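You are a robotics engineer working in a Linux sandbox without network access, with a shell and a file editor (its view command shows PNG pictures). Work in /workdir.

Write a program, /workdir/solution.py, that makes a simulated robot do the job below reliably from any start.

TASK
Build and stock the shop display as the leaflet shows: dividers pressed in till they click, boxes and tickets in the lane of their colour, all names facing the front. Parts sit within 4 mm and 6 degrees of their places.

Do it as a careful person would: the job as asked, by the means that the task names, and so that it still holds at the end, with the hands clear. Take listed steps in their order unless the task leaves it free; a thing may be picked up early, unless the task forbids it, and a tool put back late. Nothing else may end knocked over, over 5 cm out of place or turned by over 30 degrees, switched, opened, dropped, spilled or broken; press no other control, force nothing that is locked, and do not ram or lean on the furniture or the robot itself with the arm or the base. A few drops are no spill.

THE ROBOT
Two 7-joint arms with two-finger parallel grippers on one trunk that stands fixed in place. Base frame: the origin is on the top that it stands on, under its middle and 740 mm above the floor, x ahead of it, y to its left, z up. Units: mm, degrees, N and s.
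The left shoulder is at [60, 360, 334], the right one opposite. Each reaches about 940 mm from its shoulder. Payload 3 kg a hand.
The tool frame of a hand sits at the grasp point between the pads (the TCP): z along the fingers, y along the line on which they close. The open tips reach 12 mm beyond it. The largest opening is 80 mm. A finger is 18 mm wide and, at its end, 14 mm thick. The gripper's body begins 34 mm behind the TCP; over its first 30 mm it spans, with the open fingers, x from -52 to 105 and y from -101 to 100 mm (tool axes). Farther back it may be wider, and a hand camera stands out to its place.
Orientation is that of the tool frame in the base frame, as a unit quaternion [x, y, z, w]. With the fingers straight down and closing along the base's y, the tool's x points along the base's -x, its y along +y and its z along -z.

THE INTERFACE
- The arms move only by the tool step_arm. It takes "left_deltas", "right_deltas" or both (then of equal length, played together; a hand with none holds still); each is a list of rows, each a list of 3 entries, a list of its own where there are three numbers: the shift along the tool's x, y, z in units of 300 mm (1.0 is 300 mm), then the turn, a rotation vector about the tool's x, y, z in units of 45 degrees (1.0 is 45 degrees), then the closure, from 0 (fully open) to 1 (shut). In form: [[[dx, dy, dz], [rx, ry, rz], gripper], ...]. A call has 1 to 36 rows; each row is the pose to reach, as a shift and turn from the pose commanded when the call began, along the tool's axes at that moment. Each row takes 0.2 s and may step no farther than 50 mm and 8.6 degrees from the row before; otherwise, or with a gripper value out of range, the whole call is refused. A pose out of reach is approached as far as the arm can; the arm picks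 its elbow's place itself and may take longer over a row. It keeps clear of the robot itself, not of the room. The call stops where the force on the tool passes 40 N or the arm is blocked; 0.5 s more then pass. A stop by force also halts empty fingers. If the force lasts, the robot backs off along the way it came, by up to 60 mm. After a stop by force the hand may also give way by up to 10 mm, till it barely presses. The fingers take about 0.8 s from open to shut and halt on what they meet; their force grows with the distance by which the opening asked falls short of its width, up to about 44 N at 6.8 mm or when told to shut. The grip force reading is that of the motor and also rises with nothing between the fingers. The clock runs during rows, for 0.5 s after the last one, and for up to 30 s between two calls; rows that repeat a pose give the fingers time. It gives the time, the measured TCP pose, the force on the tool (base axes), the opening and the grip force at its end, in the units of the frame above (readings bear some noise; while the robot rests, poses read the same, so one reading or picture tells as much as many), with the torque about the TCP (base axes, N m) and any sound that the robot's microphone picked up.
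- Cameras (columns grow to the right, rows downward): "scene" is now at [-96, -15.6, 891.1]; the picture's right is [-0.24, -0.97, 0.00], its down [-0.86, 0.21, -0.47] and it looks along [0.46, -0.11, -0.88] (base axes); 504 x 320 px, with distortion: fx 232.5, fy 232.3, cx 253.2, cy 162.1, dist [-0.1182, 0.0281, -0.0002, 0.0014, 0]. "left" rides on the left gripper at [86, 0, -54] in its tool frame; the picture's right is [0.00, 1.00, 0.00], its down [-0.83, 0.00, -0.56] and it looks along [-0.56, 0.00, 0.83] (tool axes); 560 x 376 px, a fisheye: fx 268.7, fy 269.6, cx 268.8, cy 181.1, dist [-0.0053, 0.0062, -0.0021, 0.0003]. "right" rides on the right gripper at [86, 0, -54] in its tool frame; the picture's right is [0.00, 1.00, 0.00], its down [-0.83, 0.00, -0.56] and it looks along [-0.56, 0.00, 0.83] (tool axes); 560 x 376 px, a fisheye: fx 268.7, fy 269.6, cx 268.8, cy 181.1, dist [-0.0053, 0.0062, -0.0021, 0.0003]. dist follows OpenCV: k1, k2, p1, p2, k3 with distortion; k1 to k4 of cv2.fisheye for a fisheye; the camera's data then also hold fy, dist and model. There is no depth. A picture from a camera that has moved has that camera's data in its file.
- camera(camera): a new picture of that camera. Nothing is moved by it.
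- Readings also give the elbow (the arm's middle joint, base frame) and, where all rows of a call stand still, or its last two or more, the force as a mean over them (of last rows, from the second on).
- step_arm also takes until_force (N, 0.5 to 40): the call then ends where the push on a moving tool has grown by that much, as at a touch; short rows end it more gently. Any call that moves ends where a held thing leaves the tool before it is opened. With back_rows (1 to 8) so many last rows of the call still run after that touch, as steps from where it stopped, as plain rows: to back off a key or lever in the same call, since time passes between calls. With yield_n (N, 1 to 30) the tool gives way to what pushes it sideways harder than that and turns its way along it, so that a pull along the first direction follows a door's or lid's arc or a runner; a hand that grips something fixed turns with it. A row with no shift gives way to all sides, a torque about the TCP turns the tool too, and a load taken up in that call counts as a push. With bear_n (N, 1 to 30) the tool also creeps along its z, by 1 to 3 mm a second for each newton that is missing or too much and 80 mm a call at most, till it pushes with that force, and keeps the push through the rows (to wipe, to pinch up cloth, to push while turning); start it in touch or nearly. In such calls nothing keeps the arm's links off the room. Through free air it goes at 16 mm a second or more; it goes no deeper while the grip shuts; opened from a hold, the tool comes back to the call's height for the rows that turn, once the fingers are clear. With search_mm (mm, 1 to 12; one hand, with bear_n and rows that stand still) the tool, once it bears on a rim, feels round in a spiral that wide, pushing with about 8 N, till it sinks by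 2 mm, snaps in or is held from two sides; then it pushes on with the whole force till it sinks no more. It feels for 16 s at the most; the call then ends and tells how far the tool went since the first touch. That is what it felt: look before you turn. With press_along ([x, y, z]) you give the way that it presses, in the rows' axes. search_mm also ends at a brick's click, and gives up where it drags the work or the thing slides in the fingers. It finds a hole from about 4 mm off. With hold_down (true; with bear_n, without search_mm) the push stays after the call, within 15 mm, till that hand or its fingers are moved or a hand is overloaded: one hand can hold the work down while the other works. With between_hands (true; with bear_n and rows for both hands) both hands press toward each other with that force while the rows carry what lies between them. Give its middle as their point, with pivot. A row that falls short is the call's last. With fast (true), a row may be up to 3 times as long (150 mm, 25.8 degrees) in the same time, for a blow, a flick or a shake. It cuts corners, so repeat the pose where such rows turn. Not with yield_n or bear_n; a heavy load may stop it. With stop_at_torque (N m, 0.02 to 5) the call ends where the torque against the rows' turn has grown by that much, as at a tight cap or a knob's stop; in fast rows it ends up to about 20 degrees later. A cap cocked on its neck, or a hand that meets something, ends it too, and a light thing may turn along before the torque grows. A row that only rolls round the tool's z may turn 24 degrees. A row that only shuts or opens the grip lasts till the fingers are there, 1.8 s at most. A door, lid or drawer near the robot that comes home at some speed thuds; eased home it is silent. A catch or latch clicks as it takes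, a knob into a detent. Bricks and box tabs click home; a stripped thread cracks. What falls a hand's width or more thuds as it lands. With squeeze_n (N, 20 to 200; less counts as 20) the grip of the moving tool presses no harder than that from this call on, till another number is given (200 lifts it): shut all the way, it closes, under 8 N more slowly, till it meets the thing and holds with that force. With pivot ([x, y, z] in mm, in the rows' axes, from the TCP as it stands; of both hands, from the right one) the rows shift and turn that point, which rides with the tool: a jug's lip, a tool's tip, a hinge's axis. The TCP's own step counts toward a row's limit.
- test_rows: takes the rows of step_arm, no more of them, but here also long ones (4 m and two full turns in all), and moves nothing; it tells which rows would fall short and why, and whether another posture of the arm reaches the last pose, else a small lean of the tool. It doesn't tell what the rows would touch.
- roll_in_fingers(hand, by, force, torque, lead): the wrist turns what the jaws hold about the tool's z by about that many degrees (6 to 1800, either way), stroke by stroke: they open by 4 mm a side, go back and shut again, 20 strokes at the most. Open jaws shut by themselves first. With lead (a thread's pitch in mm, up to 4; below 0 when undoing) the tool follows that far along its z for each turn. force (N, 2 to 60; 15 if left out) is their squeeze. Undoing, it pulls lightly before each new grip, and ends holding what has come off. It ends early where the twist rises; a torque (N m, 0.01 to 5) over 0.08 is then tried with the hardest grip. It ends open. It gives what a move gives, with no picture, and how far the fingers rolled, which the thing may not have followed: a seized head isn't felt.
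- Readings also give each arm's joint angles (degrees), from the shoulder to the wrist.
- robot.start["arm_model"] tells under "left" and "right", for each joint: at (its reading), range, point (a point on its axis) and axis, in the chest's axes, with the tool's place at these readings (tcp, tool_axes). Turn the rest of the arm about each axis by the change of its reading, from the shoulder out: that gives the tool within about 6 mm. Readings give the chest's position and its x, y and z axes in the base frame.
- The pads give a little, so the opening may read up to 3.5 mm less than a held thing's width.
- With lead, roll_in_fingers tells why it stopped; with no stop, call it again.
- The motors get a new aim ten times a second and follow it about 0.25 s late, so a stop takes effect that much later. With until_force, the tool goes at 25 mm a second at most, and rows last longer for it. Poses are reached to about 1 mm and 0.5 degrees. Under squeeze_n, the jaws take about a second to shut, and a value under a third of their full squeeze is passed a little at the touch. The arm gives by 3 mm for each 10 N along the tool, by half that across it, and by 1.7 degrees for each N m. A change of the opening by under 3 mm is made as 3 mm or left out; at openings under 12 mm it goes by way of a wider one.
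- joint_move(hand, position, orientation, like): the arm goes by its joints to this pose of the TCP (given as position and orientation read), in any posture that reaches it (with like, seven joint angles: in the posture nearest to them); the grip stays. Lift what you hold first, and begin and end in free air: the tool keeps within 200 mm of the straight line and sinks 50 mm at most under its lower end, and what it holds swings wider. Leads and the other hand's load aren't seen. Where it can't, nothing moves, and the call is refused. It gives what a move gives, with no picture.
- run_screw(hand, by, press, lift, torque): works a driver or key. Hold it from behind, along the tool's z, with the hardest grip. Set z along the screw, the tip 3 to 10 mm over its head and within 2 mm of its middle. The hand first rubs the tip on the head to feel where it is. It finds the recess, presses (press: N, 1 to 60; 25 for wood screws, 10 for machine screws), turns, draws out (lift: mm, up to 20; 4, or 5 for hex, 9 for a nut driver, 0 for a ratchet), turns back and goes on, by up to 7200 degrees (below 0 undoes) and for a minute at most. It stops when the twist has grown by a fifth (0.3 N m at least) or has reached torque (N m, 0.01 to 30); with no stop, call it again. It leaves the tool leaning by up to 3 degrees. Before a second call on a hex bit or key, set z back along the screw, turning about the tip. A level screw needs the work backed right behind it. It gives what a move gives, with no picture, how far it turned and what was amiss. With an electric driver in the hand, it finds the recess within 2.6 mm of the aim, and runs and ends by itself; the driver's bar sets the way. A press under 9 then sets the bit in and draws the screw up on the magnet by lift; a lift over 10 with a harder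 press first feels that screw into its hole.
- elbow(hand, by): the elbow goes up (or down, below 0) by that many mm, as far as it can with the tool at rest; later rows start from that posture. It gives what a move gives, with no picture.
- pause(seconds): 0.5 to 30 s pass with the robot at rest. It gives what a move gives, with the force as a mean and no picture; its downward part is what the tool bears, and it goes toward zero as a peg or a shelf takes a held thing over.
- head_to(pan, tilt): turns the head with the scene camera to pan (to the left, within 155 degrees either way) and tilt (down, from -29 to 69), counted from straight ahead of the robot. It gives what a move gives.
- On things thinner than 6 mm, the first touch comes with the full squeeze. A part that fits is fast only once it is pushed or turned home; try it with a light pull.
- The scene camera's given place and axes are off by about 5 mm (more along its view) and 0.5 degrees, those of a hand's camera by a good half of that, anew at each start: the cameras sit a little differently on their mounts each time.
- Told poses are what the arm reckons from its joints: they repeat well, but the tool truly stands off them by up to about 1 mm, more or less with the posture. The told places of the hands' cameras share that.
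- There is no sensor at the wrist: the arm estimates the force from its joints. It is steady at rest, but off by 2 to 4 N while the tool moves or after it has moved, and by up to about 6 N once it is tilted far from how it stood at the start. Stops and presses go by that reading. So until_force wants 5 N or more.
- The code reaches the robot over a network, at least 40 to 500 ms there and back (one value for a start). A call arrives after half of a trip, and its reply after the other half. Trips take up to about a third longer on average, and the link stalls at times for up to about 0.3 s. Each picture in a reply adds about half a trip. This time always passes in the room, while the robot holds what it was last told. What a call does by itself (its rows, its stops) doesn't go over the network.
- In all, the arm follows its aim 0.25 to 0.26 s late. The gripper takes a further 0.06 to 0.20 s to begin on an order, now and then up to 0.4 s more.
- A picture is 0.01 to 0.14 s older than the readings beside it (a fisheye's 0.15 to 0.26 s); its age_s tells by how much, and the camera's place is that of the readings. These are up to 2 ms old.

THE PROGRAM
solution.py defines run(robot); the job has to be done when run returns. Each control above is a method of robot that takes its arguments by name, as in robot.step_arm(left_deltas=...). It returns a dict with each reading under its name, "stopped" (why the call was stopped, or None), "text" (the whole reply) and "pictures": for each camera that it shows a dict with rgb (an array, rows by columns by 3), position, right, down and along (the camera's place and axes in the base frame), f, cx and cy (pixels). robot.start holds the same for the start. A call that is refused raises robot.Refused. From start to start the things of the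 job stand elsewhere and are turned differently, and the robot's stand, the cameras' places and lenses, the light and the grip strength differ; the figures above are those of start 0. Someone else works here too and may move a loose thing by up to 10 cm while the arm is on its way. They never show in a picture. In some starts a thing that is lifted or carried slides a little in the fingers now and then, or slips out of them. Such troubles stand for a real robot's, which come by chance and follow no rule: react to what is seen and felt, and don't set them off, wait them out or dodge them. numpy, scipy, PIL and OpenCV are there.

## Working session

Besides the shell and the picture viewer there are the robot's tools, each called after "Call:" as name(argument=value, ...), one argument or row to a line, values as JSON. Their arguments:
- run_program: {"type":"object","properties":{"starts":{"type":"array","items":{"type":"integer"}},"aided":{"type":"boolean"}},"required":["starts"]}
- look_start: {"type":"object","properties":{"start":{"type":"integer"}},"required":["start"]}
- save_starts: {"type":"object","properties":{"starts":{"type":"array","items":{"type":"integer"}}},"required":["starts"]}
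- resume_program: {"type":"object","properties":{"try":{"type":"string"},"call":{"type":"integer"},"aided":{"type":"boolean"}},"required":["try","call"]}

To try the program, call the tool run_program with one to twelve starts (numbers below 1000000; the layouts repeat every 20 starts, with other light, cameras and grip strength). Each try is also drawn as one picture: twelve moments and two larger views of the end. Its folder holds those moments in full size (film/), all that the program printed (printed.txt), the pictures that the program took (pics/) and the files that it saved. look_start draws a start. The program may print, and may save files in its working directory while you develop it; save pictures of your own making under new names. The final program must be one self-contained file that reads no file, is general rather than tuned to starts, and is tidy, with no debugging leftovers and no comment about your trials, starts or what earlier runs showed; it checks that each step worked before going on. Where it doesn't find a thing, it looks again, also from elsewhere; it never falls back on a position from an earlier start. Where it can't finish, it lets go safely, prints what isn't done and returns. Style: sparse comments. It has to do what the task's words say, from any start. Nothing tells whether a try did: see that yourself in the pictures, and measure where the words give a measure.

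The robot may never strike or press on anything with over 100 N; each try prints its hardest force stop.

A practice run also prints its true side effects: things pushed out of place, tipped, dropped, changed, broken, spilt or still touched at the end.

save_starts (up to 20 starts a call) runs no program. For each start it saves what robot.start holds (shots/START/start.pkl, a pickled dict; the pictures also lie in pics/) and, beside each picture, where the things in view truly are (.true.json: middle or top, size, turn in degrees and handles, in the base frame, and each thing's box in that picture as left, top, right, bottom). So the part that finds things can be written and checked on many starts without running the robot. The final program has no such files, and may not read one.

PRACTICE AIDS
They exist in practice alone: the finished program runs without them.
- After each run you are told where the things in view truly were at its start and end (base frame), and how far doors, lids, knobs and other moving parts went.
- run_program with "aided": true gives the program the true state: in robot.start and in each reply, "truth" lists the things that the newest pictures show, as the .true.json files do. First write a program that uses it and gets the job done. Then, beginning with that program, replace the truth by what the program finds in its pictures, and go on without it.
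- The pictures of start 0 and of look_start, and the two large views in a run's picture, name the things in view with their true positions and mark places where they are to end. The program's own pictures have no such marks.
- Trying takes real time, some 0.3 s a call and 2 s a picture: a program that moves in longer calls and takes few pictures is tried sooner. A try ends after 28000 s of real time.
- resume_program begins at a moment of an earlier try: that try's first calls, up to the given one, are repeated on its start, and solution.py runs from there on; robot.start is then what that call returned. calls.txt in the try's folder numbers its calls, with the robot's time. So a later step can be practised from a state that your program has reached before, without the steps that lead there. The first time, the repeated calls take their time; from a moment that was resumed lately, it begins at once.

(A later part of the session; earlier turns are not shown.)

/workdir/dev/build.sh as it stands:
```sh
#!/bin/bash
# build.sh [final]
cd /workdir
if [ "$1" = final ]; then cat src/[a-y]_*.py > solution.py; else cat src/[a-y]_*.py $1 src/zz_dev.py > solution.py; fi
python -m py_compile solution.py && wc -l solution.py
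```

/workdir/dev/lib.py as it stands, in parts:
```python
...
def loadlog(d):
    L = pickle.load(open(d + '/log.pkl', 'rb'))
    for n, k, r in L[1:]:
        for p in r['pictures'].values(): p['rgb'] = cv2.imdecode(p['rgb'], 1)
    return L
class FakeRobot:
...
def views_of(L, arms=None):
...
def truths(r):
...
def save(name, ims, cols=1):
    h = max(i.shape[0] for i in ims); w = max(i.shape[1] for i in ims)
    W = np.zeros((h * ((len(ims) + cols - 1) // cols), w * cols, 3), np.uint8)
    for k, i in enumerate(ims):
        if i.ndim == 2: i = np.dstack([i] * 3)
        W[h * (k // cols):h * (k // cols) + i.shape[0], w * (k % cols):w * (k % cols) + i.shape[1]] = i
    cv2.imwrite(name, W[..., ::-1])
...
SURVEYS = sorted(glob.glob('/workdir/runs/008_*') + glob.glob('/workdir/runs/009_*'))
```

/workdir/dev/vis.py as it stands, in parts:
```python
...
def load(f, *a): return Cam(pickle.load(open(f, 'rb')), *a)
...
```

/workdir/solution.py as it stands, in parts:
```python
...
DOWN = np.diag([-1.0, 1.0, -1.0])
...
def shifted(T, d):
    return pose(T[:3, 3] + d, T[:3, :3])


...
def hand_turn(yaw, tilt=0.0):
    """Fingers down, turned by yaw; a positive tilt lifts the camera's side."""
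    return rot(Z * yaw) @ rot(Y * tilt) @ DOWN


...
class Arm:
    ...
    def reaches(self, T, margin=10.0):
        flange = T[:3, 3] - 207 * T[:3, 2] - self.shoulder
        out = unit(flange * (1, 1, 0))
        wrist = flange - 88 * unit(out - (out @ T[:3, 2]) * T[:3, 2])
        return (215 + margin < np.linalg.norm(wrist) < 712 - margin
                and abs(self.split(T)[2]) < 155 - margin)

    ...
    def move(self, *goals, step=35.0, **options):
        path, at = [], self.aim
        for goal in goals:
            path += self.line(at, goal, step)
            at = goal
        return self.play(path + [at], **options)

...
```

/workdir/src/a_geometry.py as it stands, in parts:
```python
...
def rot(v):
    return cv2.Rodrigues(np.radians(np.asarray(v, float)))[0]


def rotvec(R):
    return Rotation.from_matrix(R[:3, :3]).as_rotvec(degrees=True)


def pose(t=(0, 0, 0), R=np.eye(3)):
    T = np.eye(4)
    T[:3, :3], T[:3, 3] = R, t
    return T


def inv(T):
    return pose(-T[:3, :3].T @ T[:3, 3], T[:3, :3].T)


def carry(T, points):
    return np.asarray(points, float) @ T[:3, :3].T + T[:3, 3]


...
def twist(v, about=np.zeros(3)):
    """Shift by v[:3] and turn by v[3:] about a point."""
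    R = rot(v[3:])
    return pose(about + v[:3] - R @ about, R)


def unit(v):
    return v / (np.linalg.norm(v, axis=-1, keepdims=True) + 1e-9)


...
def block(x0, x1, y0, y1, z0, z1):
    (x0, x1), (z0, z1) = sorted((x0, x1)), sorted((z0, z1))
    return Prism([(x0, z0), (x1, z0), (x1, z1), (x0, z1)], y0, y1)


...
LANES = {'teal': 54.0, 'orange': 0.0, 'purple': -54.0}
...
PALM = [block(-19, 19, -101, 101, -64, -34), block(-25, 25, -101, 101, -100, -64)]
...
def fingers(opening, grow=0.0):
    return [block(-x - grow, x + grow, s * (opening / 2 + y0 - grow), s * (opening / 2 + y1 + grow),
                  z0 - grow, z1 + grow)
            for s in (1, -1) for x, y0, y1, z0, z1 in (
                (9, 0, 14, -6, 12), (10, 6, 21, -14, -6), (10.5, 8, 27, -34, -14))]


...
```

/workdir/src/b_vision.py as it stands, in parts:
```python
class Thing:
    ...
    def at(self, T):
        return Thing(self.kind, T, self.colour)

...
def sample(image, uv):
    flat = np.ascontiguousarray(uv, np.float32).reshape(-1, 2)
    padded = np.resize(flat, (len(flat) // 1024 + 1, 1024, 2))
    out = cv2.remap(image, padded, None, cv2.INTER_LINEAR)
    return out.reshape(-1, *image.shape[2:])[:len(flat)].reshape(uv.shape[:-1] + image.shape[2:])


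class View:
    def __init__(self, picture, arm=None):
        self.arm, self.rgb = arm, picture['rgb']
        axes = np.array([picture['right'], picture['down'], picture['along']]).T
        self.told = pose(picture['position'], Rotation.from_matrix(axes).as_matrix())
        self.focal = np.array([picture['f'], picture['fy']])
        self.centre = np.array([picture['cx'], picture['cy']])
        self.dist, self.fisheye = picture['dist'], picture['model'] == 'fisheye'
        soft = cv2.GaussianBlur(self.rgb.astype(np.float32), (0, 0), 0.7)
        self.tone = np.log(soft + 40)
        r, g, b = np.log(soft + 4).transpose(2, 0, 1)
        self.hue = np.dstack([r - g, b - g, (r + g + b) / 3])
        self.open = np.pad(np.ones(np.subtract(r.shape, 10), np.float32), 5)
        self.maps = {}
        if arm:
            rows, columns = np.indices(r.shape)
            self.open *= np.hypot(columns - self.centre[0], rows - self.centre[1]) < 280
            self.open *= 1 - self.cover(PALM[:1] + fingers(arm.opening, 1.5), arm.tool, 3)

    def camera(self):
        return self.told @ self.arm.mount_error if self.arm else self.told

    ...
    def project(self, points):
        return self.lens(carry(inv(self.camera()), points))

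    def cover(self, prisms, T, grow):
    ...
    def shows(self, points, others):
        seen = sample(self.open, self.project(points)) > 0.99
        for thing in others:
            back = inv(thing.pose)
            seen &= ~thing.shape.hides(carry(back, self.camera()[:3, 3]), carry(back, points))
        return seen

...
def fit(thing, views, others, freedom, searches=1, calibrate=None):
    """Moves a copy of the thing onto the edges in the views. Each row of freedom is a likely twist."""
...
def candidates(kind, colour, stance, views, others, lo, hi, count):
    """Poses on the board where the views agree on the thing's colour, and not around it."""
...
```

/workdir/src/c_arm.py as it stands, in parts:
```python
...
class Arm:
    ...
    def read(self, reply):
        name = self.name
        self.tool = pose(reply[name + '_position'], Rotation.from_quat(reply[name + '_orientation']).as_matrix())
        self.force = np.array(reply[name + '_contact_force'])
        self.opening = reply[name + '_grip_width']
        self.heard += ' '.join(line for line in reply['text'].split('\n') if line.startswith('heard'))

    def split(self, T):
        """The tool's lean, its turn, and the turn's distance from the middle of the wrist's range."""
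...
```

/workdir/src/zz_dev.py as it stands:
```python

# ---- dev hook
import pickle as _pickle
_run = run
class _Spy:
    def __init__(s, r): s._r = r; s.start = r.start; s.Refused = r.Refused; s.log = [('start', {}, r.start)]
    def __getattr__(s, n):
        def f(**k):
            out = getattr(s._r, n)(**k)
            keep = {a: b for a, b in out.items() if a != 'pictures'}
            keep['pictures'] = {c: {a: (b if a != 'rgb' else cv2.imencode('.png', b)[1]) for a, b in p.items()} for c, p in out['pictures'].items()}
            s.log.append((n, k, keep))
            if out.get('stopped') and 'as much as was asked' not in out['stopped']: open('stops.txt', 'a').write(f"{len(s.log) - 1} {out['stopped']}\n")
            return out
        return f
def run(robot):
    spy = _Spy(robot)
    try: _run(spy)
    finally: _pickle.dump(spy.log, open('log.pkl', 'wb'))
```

View /tmp/m1.png

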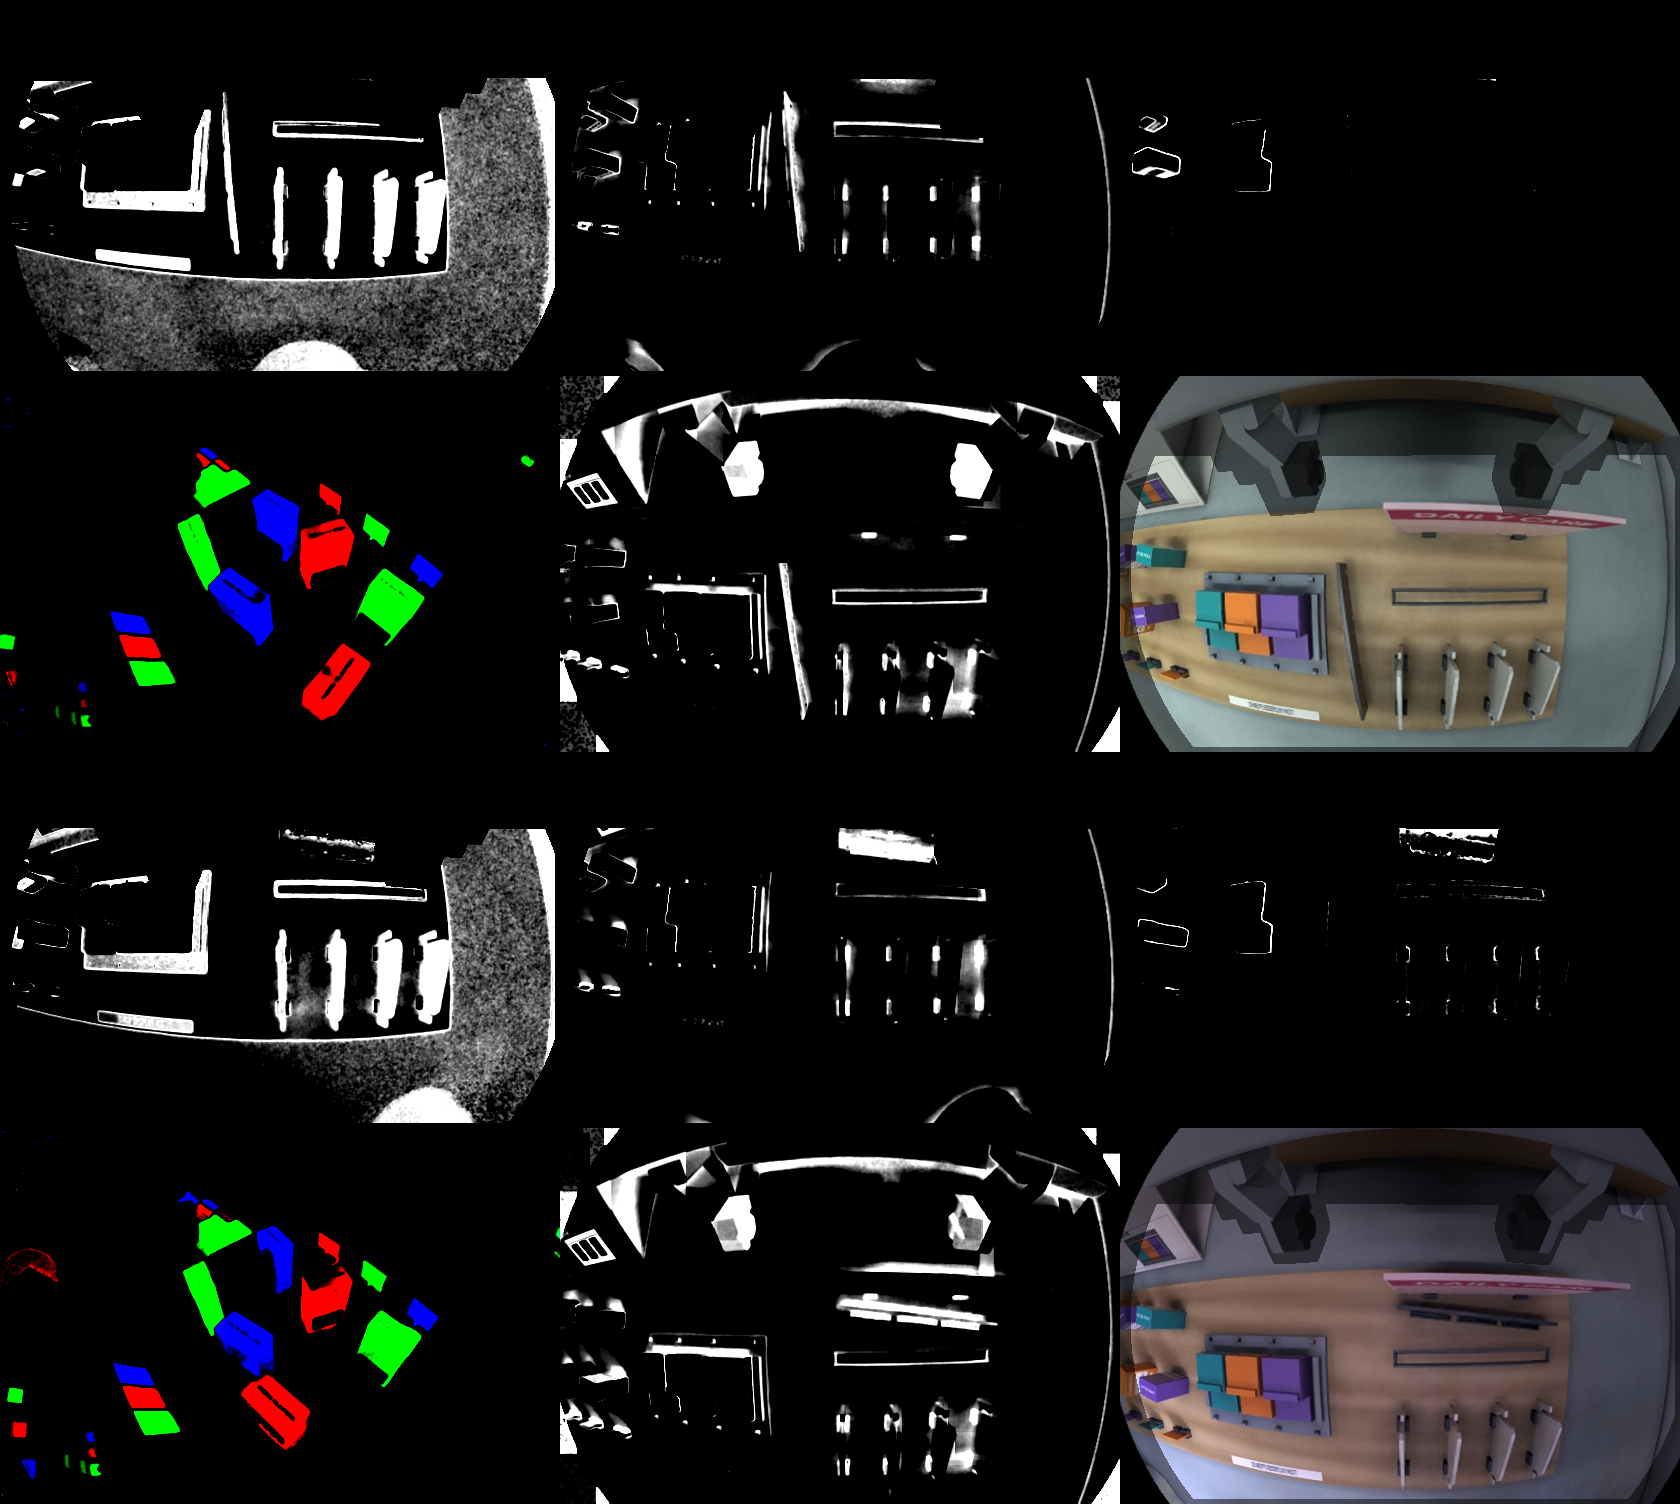

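```bash
cd /workdir && python - <<'E'
s=open('src/b_vision.py').read()
s=s.replace("self.cover(PALM[:1] + fingers(arm.opening, 1.5), arm.tool, 3)","self.cover(palm + fingers(arm.opening, 1.0), arm.tool, 2)")
s=s.replace("            rows, columns = np.indices(r.shape)\n","            rows, columns = np.indices(r.shape)\n            palm = [block(-19, 20, y, y + 20, -64, -33) for y in range(-100, 100, 20)]\n")
s+='''

TURNED = pose(R=rot(Z * 180))
STANDING = {'box': [4, 4, 0.7, 0.5, 0.5, 8], 'ticket': [3, 3, 0.7, 0.7, 3, 6], 'divider': [4, 3, 0.7, 2, 0.3, 3],
            'rail': [3, 5, 0.7, 0.3, 1, 2], 'panel': [4, 5, 0.7, 0.3, 3, 2]}
LYING = {'box': [Y * 90, X * 90], 'ticket': [Y * 90], 'divider': [X * 90, X * -90], 'rail': [Y * 90, Y * -90],
         'panel': [Y * 90]}


def looseness(thing):
    """The twists by which a thing at rest may be off its supposed pose."""
    if thing.upright:
        return np.diag(STANDING[thing.kind])
    rows = np.diag([4.0, 4, 3, 3, 3, 5]).reshape(6, 2, 3) @ thing.pose[:3, :3]
    rows[:, 0] -= np.cross(np.radians(rows[:, 1]), thing.shape.middle)
    return rows.reshape(6, 6)


def detect(kind, colour, views, others, lo, hi, count=1, lying=False):
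    found = []
    for stance in LYING[kind] if lying else [np.zeros(3)]:
        for guess in candidates(kind, colour, rot(stance), views, others, lo, hi, count + 3):
            guesses = [guess]
            if kind in ('rail', 'divider'):
                guesses.append(guess.at(twist(np.r_[0, 0, 0, Z * 180], guess.middle) @ guess.pose))
            for g in guesses:
                found.append(fit(g, views, others, looseness(g), 2))
                found[-1].score = guess.score; found[-1].first = g
    kept = []
    for thing in sorted(found, key=lambda t: -t.quality):
        if all(np.linalg.norm(thing.middle - other.middle) > 20 for other in kept):
            kept.append(thing)
    return kept, found
'''
open('src/b_vision.py','w').write(s)
E
cat > /tmp/det.py <<'E'
__import__('sys').path.insert(0,'/workdir/dev')
from lib import *
cals=pickle.load(open('/tmp/cals.pkl','rb'))
kinds=sys.argv[1].split(',')
for d in SURVEYS:
    L=loadlog(d); arms={n: Arm(FakeRobot(L), n) for n in ('left', 'right')}
    for s,a in arms.items(): a.mount_error,a.wood,B=cals[d,s]
    arms,V=views_of(L,arms); th=truths(L[0][2]); known=[Thing('base',B)]; c=B[:3,3]
    line=d[-7:]+':'
    for kind,col,n in [('panel','panel',1),('divider','divider',4),('rail','rail',1)]+[('box',k,2) for k in LANES]+[('ticket',k,1) for k in LANES]:
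        side='left' if kind in('box','ticket') else 'right'
        if kind not in kinds:
            known+=[Thing(k,T,cc) for k,cc,S,T,t in th if (k,cc)==(kind,col) and t['tilt']<20]; continue
        t0=time.time()
        lo,hi=(c+(-150,60,0),c+(160,420,0)) if side=='left' else (c+(-150,-430,0),c+(200,60,0))
        kept,al=detect(kind,col,V[side][3:],known,lo,hi,n)
        if kind=='rail' and (not kept or kept[0].quality<.6): kept,al=detect(kind,col,V[side][3:],known,lo,hi,n,True)
        for t in kept[:n]:
            k,cc,S,T,tt=min([x for x in th if x[:2]==(kind,col)],key=lambda x:np.linalg.norm(carry(x[3],x[2].middle)-t.middle))
            dy=(rotvec(t.pose@inv(T))[2]+90)%180-90 if kind in('box','ticket','panel') else rotvec(t.pose@inv(T))[2]
            line+=' [%s %s %.0f q%.2f i%.2f s%.2f]'%(kind[0]+col[0],(t.middle-tt['centre']).round(1),dy,t.quality,t.inside,t.score)
        line+=' next %s %.1fs'%([round(float(t.quality),2) for t in kept[n:n+1]],time.time()-t0)
        if kind in('rail',): line+=str(sorted([round(float(t.quality),2) for t in al])[::-1][:4])
        known+=kept[:n]
    print(line)
E
python /tmp/det.py panel,rail; python /tmp/det.py divider;
```

```text
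_start0: [pp [0.6 0.1 1.3] 0 q0.90 i0.94 s0.45] next [0.52] 0.9s [rr [1.3 0.2 0. ] 0 q0.82 i0.56 s0.51] next [0.4] 1.7s[0.82, 0.81, 0.67, 0.61]
_start2: [pp [ 0.5 -0.8  1.2] 0 q0.85 i0.94 s0.58] next [0.53] 0.9s [rr [ 0.2 -1.2  1.4] 1 q0.78 i0.98 s0.78] next [0.35] 4.3s[0.78, 0.78, 0.74, 0.67]
_start1: [pp [0.6 1.8 0.9] 0 q0.79 i0.95 s0.47] next [0.45] 0.9s [rr [ 1.6  0.4 -0.3] 0 q0.77 i0.61 s0.50] next [0.52] 1.8s[0.77, 0.75, 0.61, 0.52]
start11: [pp [ 0.  -1.6 -0.6] -0 q0.84 i0.90 s0.55] next [0.52] 0.8s [rr [-0.2 -0.8  0.9] 0 q0.76 i0.55 s0.47] next [0.5] 2.1s[0.76, 0.75, 0.74, 0.51]
start16: [pp [-0.6 -0.7  0.5] -0 q0.89 i0.90 s0.63] next [0.52] 0.9s [rr [ 0.4  0.2 -0.4] -0 q0.70 i0.64 s0.47] next [0.47] 1.8s[0.7, 0.7, 0.7, 0.64]
_start3: [pp [ 0.1 -1.4 -0.4] -0 q0.81 i0.87 s0.49] next [0.52] 0.8s [rr [ 0.5 -1.  -0.6] -0 q0.68 i0.66 s0.55] next [0.37] 1.8s[0.68, 0.53, 0.51, 0.4]
_start4: [pp [ 0.2  0.6 -2. ] -0 q0.82 i0.92 s0.58] next [0.45] 1.0s [rr [-0.1  0.8 -0.9] -0 q0.77 i0.78 s0.57] next [0.48] 1.8s[0.77, 0.77, 0.76, 0.66]
_start7: [pp [ 0.4 -0.7  0.3] 0 q0.87 i0.88 s0.46] next [0.54] 1.0s [rr [-0.4 -0.7  0.7] -0 q0.86 i0.72 s0.62] next [0.33] 1.8s[0.86, 0.86, 0.84, 0.75]
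_start0: [dd [ 0.3 -0.8  0.9] 0 q0.84 i0.85 s0.68] [dd [ 1.2 -0.9  0.4] 0 q0.83 i0.92 s0.95] [dd [-0.2 -0.7  0.8] 0 q0.83 i0.85 s0.97] [dd [ 0.9 -0.7  0.8] -0 q0.79 i0.94 s0.89] next [] 2.0s
_start2: [dd [ 0.8 -1.   1. ] 0 q0.85 i0.91 s0.87] [dd [ 0.4 -0.2  0.7] 1 q0.81 i0.82 s0.94] [dd [ 0.6 -1.   0.8] -0 q0.79 i0.84 s0.91] [dd [ 0.7 -0.9  0.9] 0 q0.77 i0.92 s0.62] next [] 1.9s
_start1: [dd [0.3 0.3 0.7] 0 q0.80 i0.90 s0.67] [dd [1.  0.3 0.4] 0 q0.77 i0.94 s0.87] [dd [ 1.5 -0.  -0.5] 0 q0.77 i0.91 s0.92] [dd [-0.8  0.6  0.4] 0 q0.73 i0.89 s0.96] next [] 1.8s
start11: [dd [-0.7 -0.9  1.5] -0 q0.76 i0.93 s0.92] [dd [ 0.  -0.6  0.8] 0 q0.75 i0.83 s0.98] [dd [-0.6 -1.1  1.1] -0 q0.74 i0.84 s0.91] [dd [-1.1 -0.7  1.9] -0 q0.72 i0.91 s0.92] next [] 1.9s
start16: [dd [ 0.2 -0.6  1.2] -0 q0.82 i0.76 s0.67] [dd [-0.2 -0.   1.6] -0 q0.79 i0.91 s0.87] [dd [-0.4  0.   1.3] -0 q0.78 i0.89 s0.79] [dd [ 0.1 -0.5  1.7] -0 q0.75 i0.83 s0.62] next [] 1.9s
_start3: [dd [ 0.3 -0.2  0.1] -0 q0.79 i0.76 s0.95] [dd [ 0.1 -0.6  0.9] -0 q0.79 i0.87 s0.63] [dd [-0.5 -0.8  0.3] -0 q0.70 i0.94 s0.86] [dd [-0.6 -1.   0.1] -1 q0.60 i0.94 s0.83] next [] 1.9s
_start4: [dd [-0.2  0.9 -0.4] 0 q0.86 i0.92 s0.88] [dd [-0.1  1.  -0.2] 0 q0.86 i0.80 s0.89] [dd [-0.2  0.7 -0.3] -0 q0.76 i0.84 s0.60] [dd [-0.3  1.  -0.5] -0 q0.75 i0.91 s0.86] next [] 1.9s
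_start7: [dd [-0.3 -0.8 -0. ] -0 q0.83 i0.83 s0.64] [dd [ 0.1 -0.6 -0.2] 0 q0.81 i0.90 s0.89] [dd [ 0.1 -1.2 -0.5] -0 q0.80 i0.91 s0.93] [dd [-0.2 -0.3  0.1] 0 q0.80 i0.75 s0.91] next [] 1.9s
```

```bash
cd /workdir && python /tmp/det.py ticket; python /tmp/det.py box | sed 's/ i[0-9.]* s[0-9.]*//g'
```

```text
_start0: [tt [-0.5  0.9  1. ] -0 q0.60 i0.59 s0.79] next [0.0] 0.4s [to [-0.9  0.6  0.4] -0 q0.61 i0.54 s0.66] next [0.24] 0.4s [tp [-0.2 -0.   0.8] -0 q0.62 i0.79 s0.95] next [0.01] 0.5s
_start2: [tt [-1.3 -0.3 -0.4] 0 q0.63 i0.56 s0.69] next [0.0] 0.3s [to [88.3 86.3 -0.3] 70 q0.74 i0.42 s0.25] next [0.69] 0.4s [tp [-0.5 -0.4 -0.4] 1 q0.64 i0.74 s0.92] next [0.0] 0.5s
_start1: [tt [-0.8 -0.  -0.6] -0 q0.65 i0.63 s0.76] next [0.0] 0.4s [to [-1.7 -1.2 -1. ] 0 q0.68 i0.68 s0.78] next [0.36] 0.4s [tp [-0.4  0.5 -0.5] 0 q0.70 i0.79 s0.97] next [0.0] 0.5s
start11: [tt [-1.1  0.5  0.3] -0 q0.59 i0.54 s0.74] next [0.54] 0.4s [to [-2.1 -1.1 -0.2] 0 q0.68 i0.56 s0.62] next [0.61] 0.4s [tp [-1.   0.1  0.5] 0 q0.69 i0.75 s0.95] next [0.0] 0.5s
start16: [tt [99.3 85.4 -0.3] 6 q0.74 i0.48 s0.24] next [0.7] 0.4s [to [-1.1  0.3 -0.1] -0 q0.69 i0.63 s0.82] next [0.53] 0.4s [tp [-0.4  1.4  0.3] 0 q0.73 i0.76 s0.95] next [0.0] 0.5s
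_start3: [tt [-0.3  2.2  0.5] -1 q0.67 i0.55 s0.62] next [0.0] 0.4s [to [-0.8  1.5  0.1] -0 q0.57 i0.49 s0.50] next [0.45] 0.4s [tp [0.4 1.5 0.3] -0 q0.66 i0.67 s0.86] next [0.0] 0.5s
_start4: [tt [ 0.4  1.6 -0.3] -0 q0.64 i0.61 s0.78] next [0.52] 0.4s [to [ 0.1  0.5 -0.6] -0 q0.63 i0.64 s0.79] next [0.53] 0.4s [tp [0.5 1.2 0.1] -0 q0.56 i0.74 s0.91] next [0.24] 0.5s
_start7: [tt [99.  85.1  0.1] 5 q0.44 i0.36 s0.25] next [0.43] 0.4s [to [-2.  -0.6 -0.3] -0 q0.40 i0.42 s0.42] next [0.34] 0.4s [tp [-0.1  0.7  0.1] 1 q0.44 i0.63 s0.91] next [0.03] 0.5s
_start0: [bt [ 0.1  0.2 -0. ] -1 q0.87] [bt [-0.7 -0.9  0.4] 0 q0.75] next [0.25] 0.6s [bo [ 0.3 -0.4  0.6] 0 q0.93] [bo [-0.1 -0.1  0.3] 0 q0.86] next [0.24] 0.6s [bp [-0.3 -0.9  0.7] -0 q0.93] [bp [-0.9 -0.4  0.3] 0 q0.84] next [0.22] 0.7s
_start2: [bt [-0.1  0.5 -1.1] -1 q0.90] [bt [ 0.5 -0.  -0.5] 0 q0.76] next [0.24] 0.6s [bo [ 0.2  0.1 -0.4] 0 q0.86] [bo [ 0.4  0.3 -0.1] 1 q0.85] next [0.33] 0.6s [bp [ 0.2 -0.  -0.4] 0 q0.90] [bp [ 0.6  0.4 -0.6] 0 q0.90] next [0.29] 0.6s
_start1: [bt [-0.   0.3 -1.9] -0 q0.90] [bt [ 0. -1. -1.] -0 q0.83] next [0.29] 0.6s [bo [ 0.6  0.1 -1.8] 0 q0.91] [bo [-0.  -0.3 -1.3] -0 q0.90] next [0.0] 0.6s [bp [ 0.3 -0.8 -1.2] 0 q0.96] [bp [-0.1 -0.7 -1.2] -0 q0.85] next [0.0] 0.6s
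start11: [bt [-0.4  0.6 -0.6] -0 q0.88] [bt [-0.3 -0.7 -0. ] 1 q0.84] next [0.23] 0.6s [bo [-0.4 -0.3  0.1] -0 q0.89] [bo [ 0.1 -0.1 -0.1] -0 q0.87] next [] 0.6s [bp [ 0.  -0.7 -0. ] 0 q0.91] [bp [-0.3 -0.6 -0.1] -0 q0.91] next [0.08] 0.6s
start16: [bt [ 0.  -0.3 -0.4] 1 q0.90] [bt [-0.   1.  -0.9] -0 q0.89] next [0.3] 0.6s [bo [-0.3  0.4 -0.4] 0 q0.86] [bo [ 0.6  0.2 -0.4] 1 q0.86] next [] 0.6s [bp [-0.6  0.1 -0.5] 0 q0.93] [bp [ 0.  -0.1 -0.4] -0 q0.88] next [0.26] 0.6s
_start3: [bt [-0.8 -0.3  0.1] -0 q0.88] [bt [ 0.5  0.9 -1. ] -0 q0.83] next [] 0.6s [bo [ 0.7 -0.  -0.5] 0 q0.90] [bo [ 0.2  0.5 -0.3] -0 q0.77] next [0.0] 0.6s [bp [ 0.3 -0.4  0.1] -1 q0.88] [bp [-0.6  0.5 -0.1] 0 q0.84] next [] 0.6s
_start4: [bt [ 0.8  0.2 -0.4] 1 q0.88] [bt [ 0.9  1.  -0.4] -0 q0.82] next [0.28] 0.6s [bo [1.  0.3 0.2] -0 q0.80] [bo [ 0.8  0.5 -0.2] -0 q0.80] next [] 0.6s [bp [ 0.7  0.3 -0.8] 0 q0.91] [bp [0.9 0.  0. ] -0 q0.90] next [0.23] 0.7s
_start7: [bt [-0.7  1.6 -0.9] -1 q0.79] [bt [-0.5  0.7 -0.1] -0 q0.60] next [] 0.6s [bo [-0.7  1.  -0. ] 0 q0.84] [bo [ 0.1  1.3 -0.7] -2 q0.78] next [0.0] 0.6s [bp [-0.5  0.2 -0.1] 0 q0.86] [bp [-0.4  0.6 -0.1] 0 q0.86] next [0.16] 0.7s
```

```bash
cd /workdir && cat > /tmp/face.py <<'E'
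__import__('sys').path.insert(0,'/workdir/dev')
from lib import *
cals=pickle.load(open('/tmp/cals.pkl','rb'))
acc={}
for d in SURVEYS:
    L=loadlog(d); arms={n: Arm(FakeRobot(L), n) for n in ('left', 'right')}
    for s,a in arms.items(): a.mount_error,a.wood,B=cals[d,s]
    arms,V=views_of(L,arms); th=[Thing(k,T,c) for k,c,S,T,t in truths(L[0][2])]
    for b in th:
        if b.kind not in('box','ticket'): continue
        oth=[o for o in th if o is not b]
        f=fit(b,V['left'][3:],oth,looseness(b))
        hx,hy,H=b.shape.hi
        for s in (-1,1):
            P=np.array([[(s*hx,s*y,z) for y in np.arange(-hy,hy,.25)] for z in np.arange(H,0,-.25)])
            W=carry(f.pose,P.reshape(-1,3))
            for v in V['left'][3:]:
                c=unit(v.camera()[:3,3]-f.middle)@(s*f.pose[:3,0])
                if c<.4: continue
                ok=v.shows(W,oth).reshape(P.shape[:2])*c**2
                im=sample(v.rgb.astype(np.float32),v.project(W)).reshape(P.shape)
                a=acc.setdefault((b.kind,b.colour,s),[0,0]); a[0]=a[0]+im*ok[...,None]; a[1]=a[1]+ok[...,None]
ims=[]
for k in sorted(acc):
    im=np.clip(acc[k][0]/(acc[k][1]+1e-6)*1.4,0,255).astype(np.uint8)
    for z in range(0,72,10):
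        if im.shape[0]-1-4*z>0: im[im.shape[0]-1-4*z,:8]=255
    ims.append(im); print(k,end=' ')
save('/tmp/m1.png',ims,6)
E
python /tmp/face.py
```

```text
('box', 'orange', -1) ('box', 'orange', 1) ('box', 'purple', -1) ('box', 'purple', 1) ('box', 'teal', -1) ('box', 'teal', 1) ('ticket', 'orange', 1) ('ticket', 'purple', 1) ('ticket', 'teal', 1) 
```

View /tmp/m1.png

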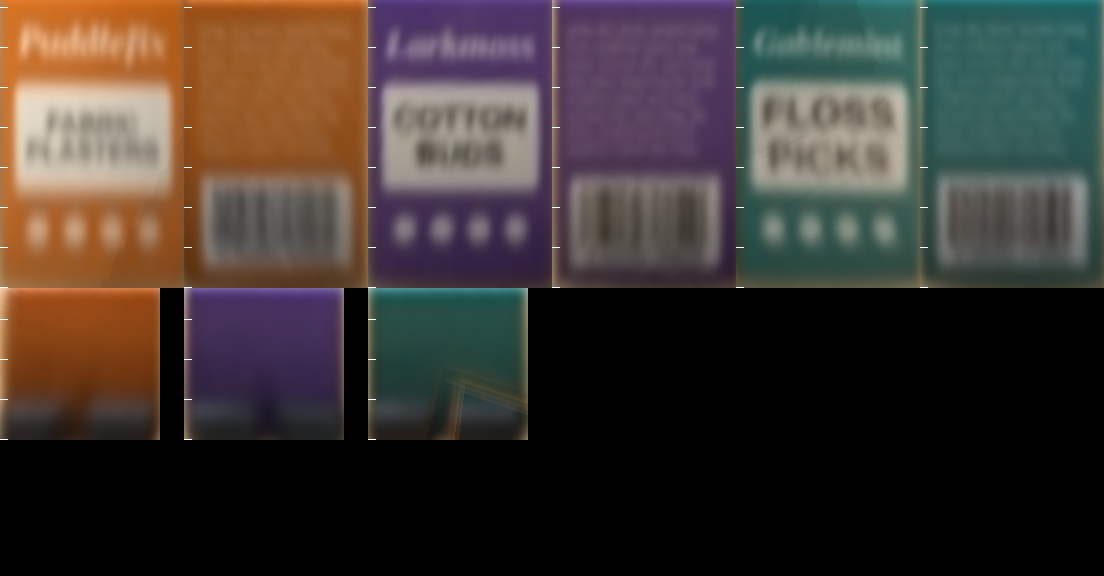

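```bash
cd /workdir
cp /tmp/det.py /tmp/cal.py dev/; cat > /tmp/t.py <<'E'

def run(robot):
    R = Arm(robot, 'right'); L = Arm(robot, 'left')
    L.move(pose((330, 600, 330), DOWN)); R.move(pose((400, -200, 250), DOWN))
    robot.camera(camera='scene')
    def test(a, *Ts):
        rows = [[list(D[:3, 3] / 300), list(rotvec(D) / 45), 0.] for D in (inv(a.aim) @ T for T in Ts)]
        r = robot.test_rows(**{a.name + '_deltas': rows})
        print([a.reaches(T) for T in Ts], {k: v for k, v in r.items() if not k.startswith(('left_', 'right_', 'chest', 'truth'))})
    for y in (270, 300, 350):
        for yaw, tilt in ((0, -12), (170, 0), (170, 6), (170, 12), (170, 25)):
            T = pose((199, y, 47), hand_turn(yaw, tilt)); print(y, yaw, tilt, end=' ')
            test(R, pose((350, 100, 150), hand_turn(yaw / 2)), shifted(T, Z * 80), T)
    for tilt in (20, 30, 40):
        T = pose((257, -337, 62), hand_turn(0, tilt)); test(R, shifted(T, Z * 80), T)
E
dev/build.sh /tmp/t.py; grep -n -i -B1 -A6 "slide" runs/007_start8/solution.py runs/006_start8/solution.py | head -40
```

```text
619 solution.py
```

Call:
run_program(
  starts=[1],
  aided=true,
)

```text
start 1: the program ran to its end; ended at 6 s after 21 calls; force stops 0; side effects: none; picture: runs/010_start1/film.png
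truly, at the start (base frame, mm): front rail middle [324.0, -368.0, 26.0], turned 103.0 degrees; back panel middle [410.0, -260.0, 85.0], turned -90.0 degrees; teal floss box middle [288.0, 350.0, 45.0], turned -84.0 degrees; teal floss box middle [388.0, 180.0, 45.0], turned -100.0 degrees; teal price ticket middle [203.0, 270.0, 28.0], turned -90.0 degrees; orange plaster box middle [288.0, 265.0, 45.0], turned -20.0 degrees; orange plaster box middle [388.0, 350.0, 45.0], turned -90.0 degrees; orange price ticket middle [203.0, 190.0, 28.0], turned -90.0 degrees; purple cotton bud box middle [288.0, 180.0, 45.0], turned -98.0 degrees; purple cotton bud box middle [388.0, 265.0, 45.0], turned -76.0 degrees; purple price ticket middle [203.0, 350.0, 28.0], turned -90.0 degrees; lane divider middle [233.0, -175.0, 42.0], turned -90.0 degrees; lane divider middle [233.0, -231.0, 42.0], turned -90.0 degrees; lane divider middle [233.0, -287.0, 42.0], turned -90.0 degrees; lane divider middle [233.0, -343.0, 42.0], turned -90.0 degrees; display leaflet middle [570.0, 303.0, 133.0], turned -91.0 degrees
truly, at the end (base frame, mm): front rail middle [324.0, -368.0, 26.0], turned 103.0 degrees; back panel middle [410.0, -260.0, 85.0], turned -90.0 degrees; teal floss box middle [288.0, 350.0, 45.0], turned -84.0 degrees; teal floss box middle [388.0, 180.0, 45.0], turned -100.0 degrees; teal price ticket middle [203.0, 270.0, 28.0], turned -90.0 degrees; orange plaster box middle [288.0, 265.0, 45.0], turned -20.0 degrees; orange plaster box middle [388.0, 350.0, 45.0], turned -90.0 degrees; orange price ticket middle [203.0, 190.0, 28.0], turned -90.0 degrees; purple cotton bud box middle [288.0, 180.0, 45.0], turned -98.0 degrees; purple cotton bud box middle [388.0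, 265.0, 45.0], turned -76.0 degrees; lane divider middle [233.0, -175.0, 42.0], turned -90.0 degrees; lane divider middle [233.0, -231.0, 42.0], turned -90.0 degrees; lane divider middle [233.0, -287.0, 42.0], turned -90.0 degrees; lane divider middle [233.0, -343.0, 42.0], turned -90.0 degrees; display base middle [303.0, 10.0, 34.0], turned -90.0 degrees; shop display kit board middle [303.0, 10.0, 12.0], turned -90.0 degrees
 [np.True_, np.True_, np.True_] {'stopped': None, 'text': 'right hand would fall short: row 2, 3 (row 2: the arm would meet the other arm; short by 59.0 mm and 17.0 degrees; no clear posture reaches the last pose from here; it does with the tool turned by [5.0, 30.0, 0.0] degrees about the base axes)', 'right hand would fall short': 'row 2, 3 (row 2: the arm would meet the other arm; short by 59.0 mm and 17.0 degrees; no clear posture reaches the last pose from here; it does with the tool turned by [5.0, 30.0, 0.0] degrees about the base axes)', 'pictures': {}}
350 170 6 [np.True_, np.True_, np.True_] {'stopped': None, 'text': 'right hand would fall short: row 2, 3 (row 2: the arm would meet the other arm; short by 68.0 mm and 20.0 degrees; no clear posture reaches the last pose from here; it does with the tool turned by [5.0, 30.0, 0.0] degrees about the base axes)', 'right hand would fall short': 'row 2, 3 (row 2: the arm would meet the other arm; short by 68.0 mm and 20.0 degrees; no clear posture reaches the last pose from here; it does with the tool turned by [5.0, 30.0, 0.0] degrees about the base axes)', 'pictures': {}}
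350 170 12 [np.True_, np.True_, np.True_] {'stopped': None, 'text': 'right hand would fall short: row 2, 3 (row 2: the arm would meet the other arm; short by 88.0 mm and 26.0 degrees; no clear posture reaches the last pose from here; it does with the tool turned by [5.0, 30.0, 0.0] degrees about the base axes)', 'right hand would fall short': 'row 2, 3 (row 2: the arm would meet the other arm; short by 88.0 mm and 26.0 degrees; no clear posture reaches the last pose from here; it does with the tool turned by [5.0, 30.0, 0.0] degrees about the base axes)', 'pictures': {}}
350 170 25 [np.True_, np.True_, np.True_] {'stopped': None, 'text': 'right hand would fall short: row 2, 3 (row 2: the arm would meet the other arm; short by 123.0 mm and 37.0 degrees; no clear posture reaches the last pose from here)', 'right hand would fall short': 'row 2, 3 (row 2: the arm would meet the other arm; short by 123.0 mm and 37.0 degrees; no clear posture reaches the last pose from here)', 'pictures': {}}
[np.False_, np.False_] {'stopped': None, 'text': 'every row is in reach', 'every row is in reach': '', 'pictures': {}}
[np.True_, np.True_] {'stopped': None, 'text': 'every row is in reach', 'every row is in reach': '', 'pictures': {}}
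[np.True_, np.True_] {'stopped': None, 'text': 'every row is in reach', 'every row is in reach': '', 'pictures': {}}
```

```bash
cd /workdir && cut -c1-260 runs/010_start1/printed.txt | sed "s/np.True_/T/g; s/np.False_/F/g; s/{'stopped': None, 'text': //" | cut -c1-215; python - <<'E'
import json,glob
for f in sorted(glob.glob('/workdir/shots/*/pics/*.true.json')+glob.glob('/workdir/shots/*/*.true.json'))[:60]:
    d=json.load(open(f)); d=d if isinstance(d,list) else d.get('things',d)
    for t in d:
        if 'base' in t['name'] or 'board' in t['name']: print(f[15:],t); break
    else: continue
    break
E
```

```text
270 0 -12 [T, T, T] 'right hand would fall short: row 2, 3 (row 2: the arm would meet the other arm; short by 36.0 mm and 2.0 degrees; no clear posture reaches the last pose from here; it does with the tool turned
270 170 0 [T, T, T] 'every row is in reach', 'every row is in reach': '', 'pictures': {}}
270 170 6 [T, T, T] 'right hand would fall short: row 2, 3 (row 2: the arm would meet the other arm; short by 16.0 mm and 6.0 degrees; no clear posture reaches the last pose from here; it does with the tool turned
270 170 12 [T, T, T] 'right hand would fall short: row 2, 3 (row 2: the arm would meet the other arm; short by 40.0 mm and 15.0 degrees; no clear posture reaches the last pose from here; it does with the tool turn
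270 170 25 [T, T, T] 'right hand would fall short: row 2, 3 (row 2: the arm would meet the other arm; short by 79.0 mm and 31.0 degrees; no clear posture reaches the last pose from here; it does with the tool turn
300 0 -12 [T, T, T] 'right hand would fall short: row 2, 3 (row 2: the arm would meet the other arm; short by 46.0 mm and 2.0 degrees; no clear posture reaches the last pose from here)', 'right hand would fall sho
300 170 0 [T, T, T] 'right hand would fall short: row 2, 3 (row 2: the arm would meet the other arm; short by 17.0 mm and 6.0 degrees; no clear posture reaches the last pose from here; it does with the tool turned
300 170 6 [T, T, T] 'right hand would fall short: row 2, 3 (row 2: the arm would meet the other arm; short by 25.0 mm and 9.0 degrees; no clear posture reaches the last pose from here; it does with the tool turned
300 170 12 [T, T, T] 'right hand would fall short: row 2, 3 (row 2: the arm would meet the other arm; short by 56.0 mm and 19.0 degrees; no clear posture reaches the last pose from here; it does with the tool turn
300 170 25 [T, T, T] 'right hand would fall short: row 2, 3 (row 2: the arm would meet the other arm; short by 90.0 mm and 32.0 degrees; no clear posture reaches the last pose from here)', 'right hand would fall s
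350 0 -12 [T, T, T] 'right hand would fall short: row 2, 3 (row 2: the arm would meet the other arm; short by 95.0 mm and 4.0 degrees; no clear posture reaches the last pose from here)', 'right hand would fall sho
350 170 0 [T, T, T] 'right hand would fall short: row 2, 3 (row 2: the arm would meet the other arm; short by 59.0 mm and 17.0 degrees; no clear posture reaches the last pose from here; it does with the tool turne
350 170 6 [T, T, T] 'right hand would fall short: row 2, 3 (row 2: the arm would meet the other arm; short by 68.0 mm and 20.0 degrees; no clear posture reaches the last pose from here; it does with the tool turne
350 170 12 [T, T, T] 'right hand would fall short: row 2, 3 (row 2: the arm would meet the other arm; short by 88.0 mm and 26.0 degrees; no clear posture reaches the last pose from here; it does with the tool turn
350 170 25 [T, T, T] 'right hand would fall short: row 2, 3 (row 2: the arm would meet the other arm; short by 123.0 mm and 37.0 degrees; no clear posture reaches the last pose from here)', 'right hand would fall 
[F, F] 'every row is in reach', 'every row is in reach': '', 'pictures': {}}
[T, T] 'every row is in reach', 'every row is in reach': '', 'pictures': {}}
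[T, T] 'every row is in reach', 'every row is in reach': '', 'pictures': {}}
```

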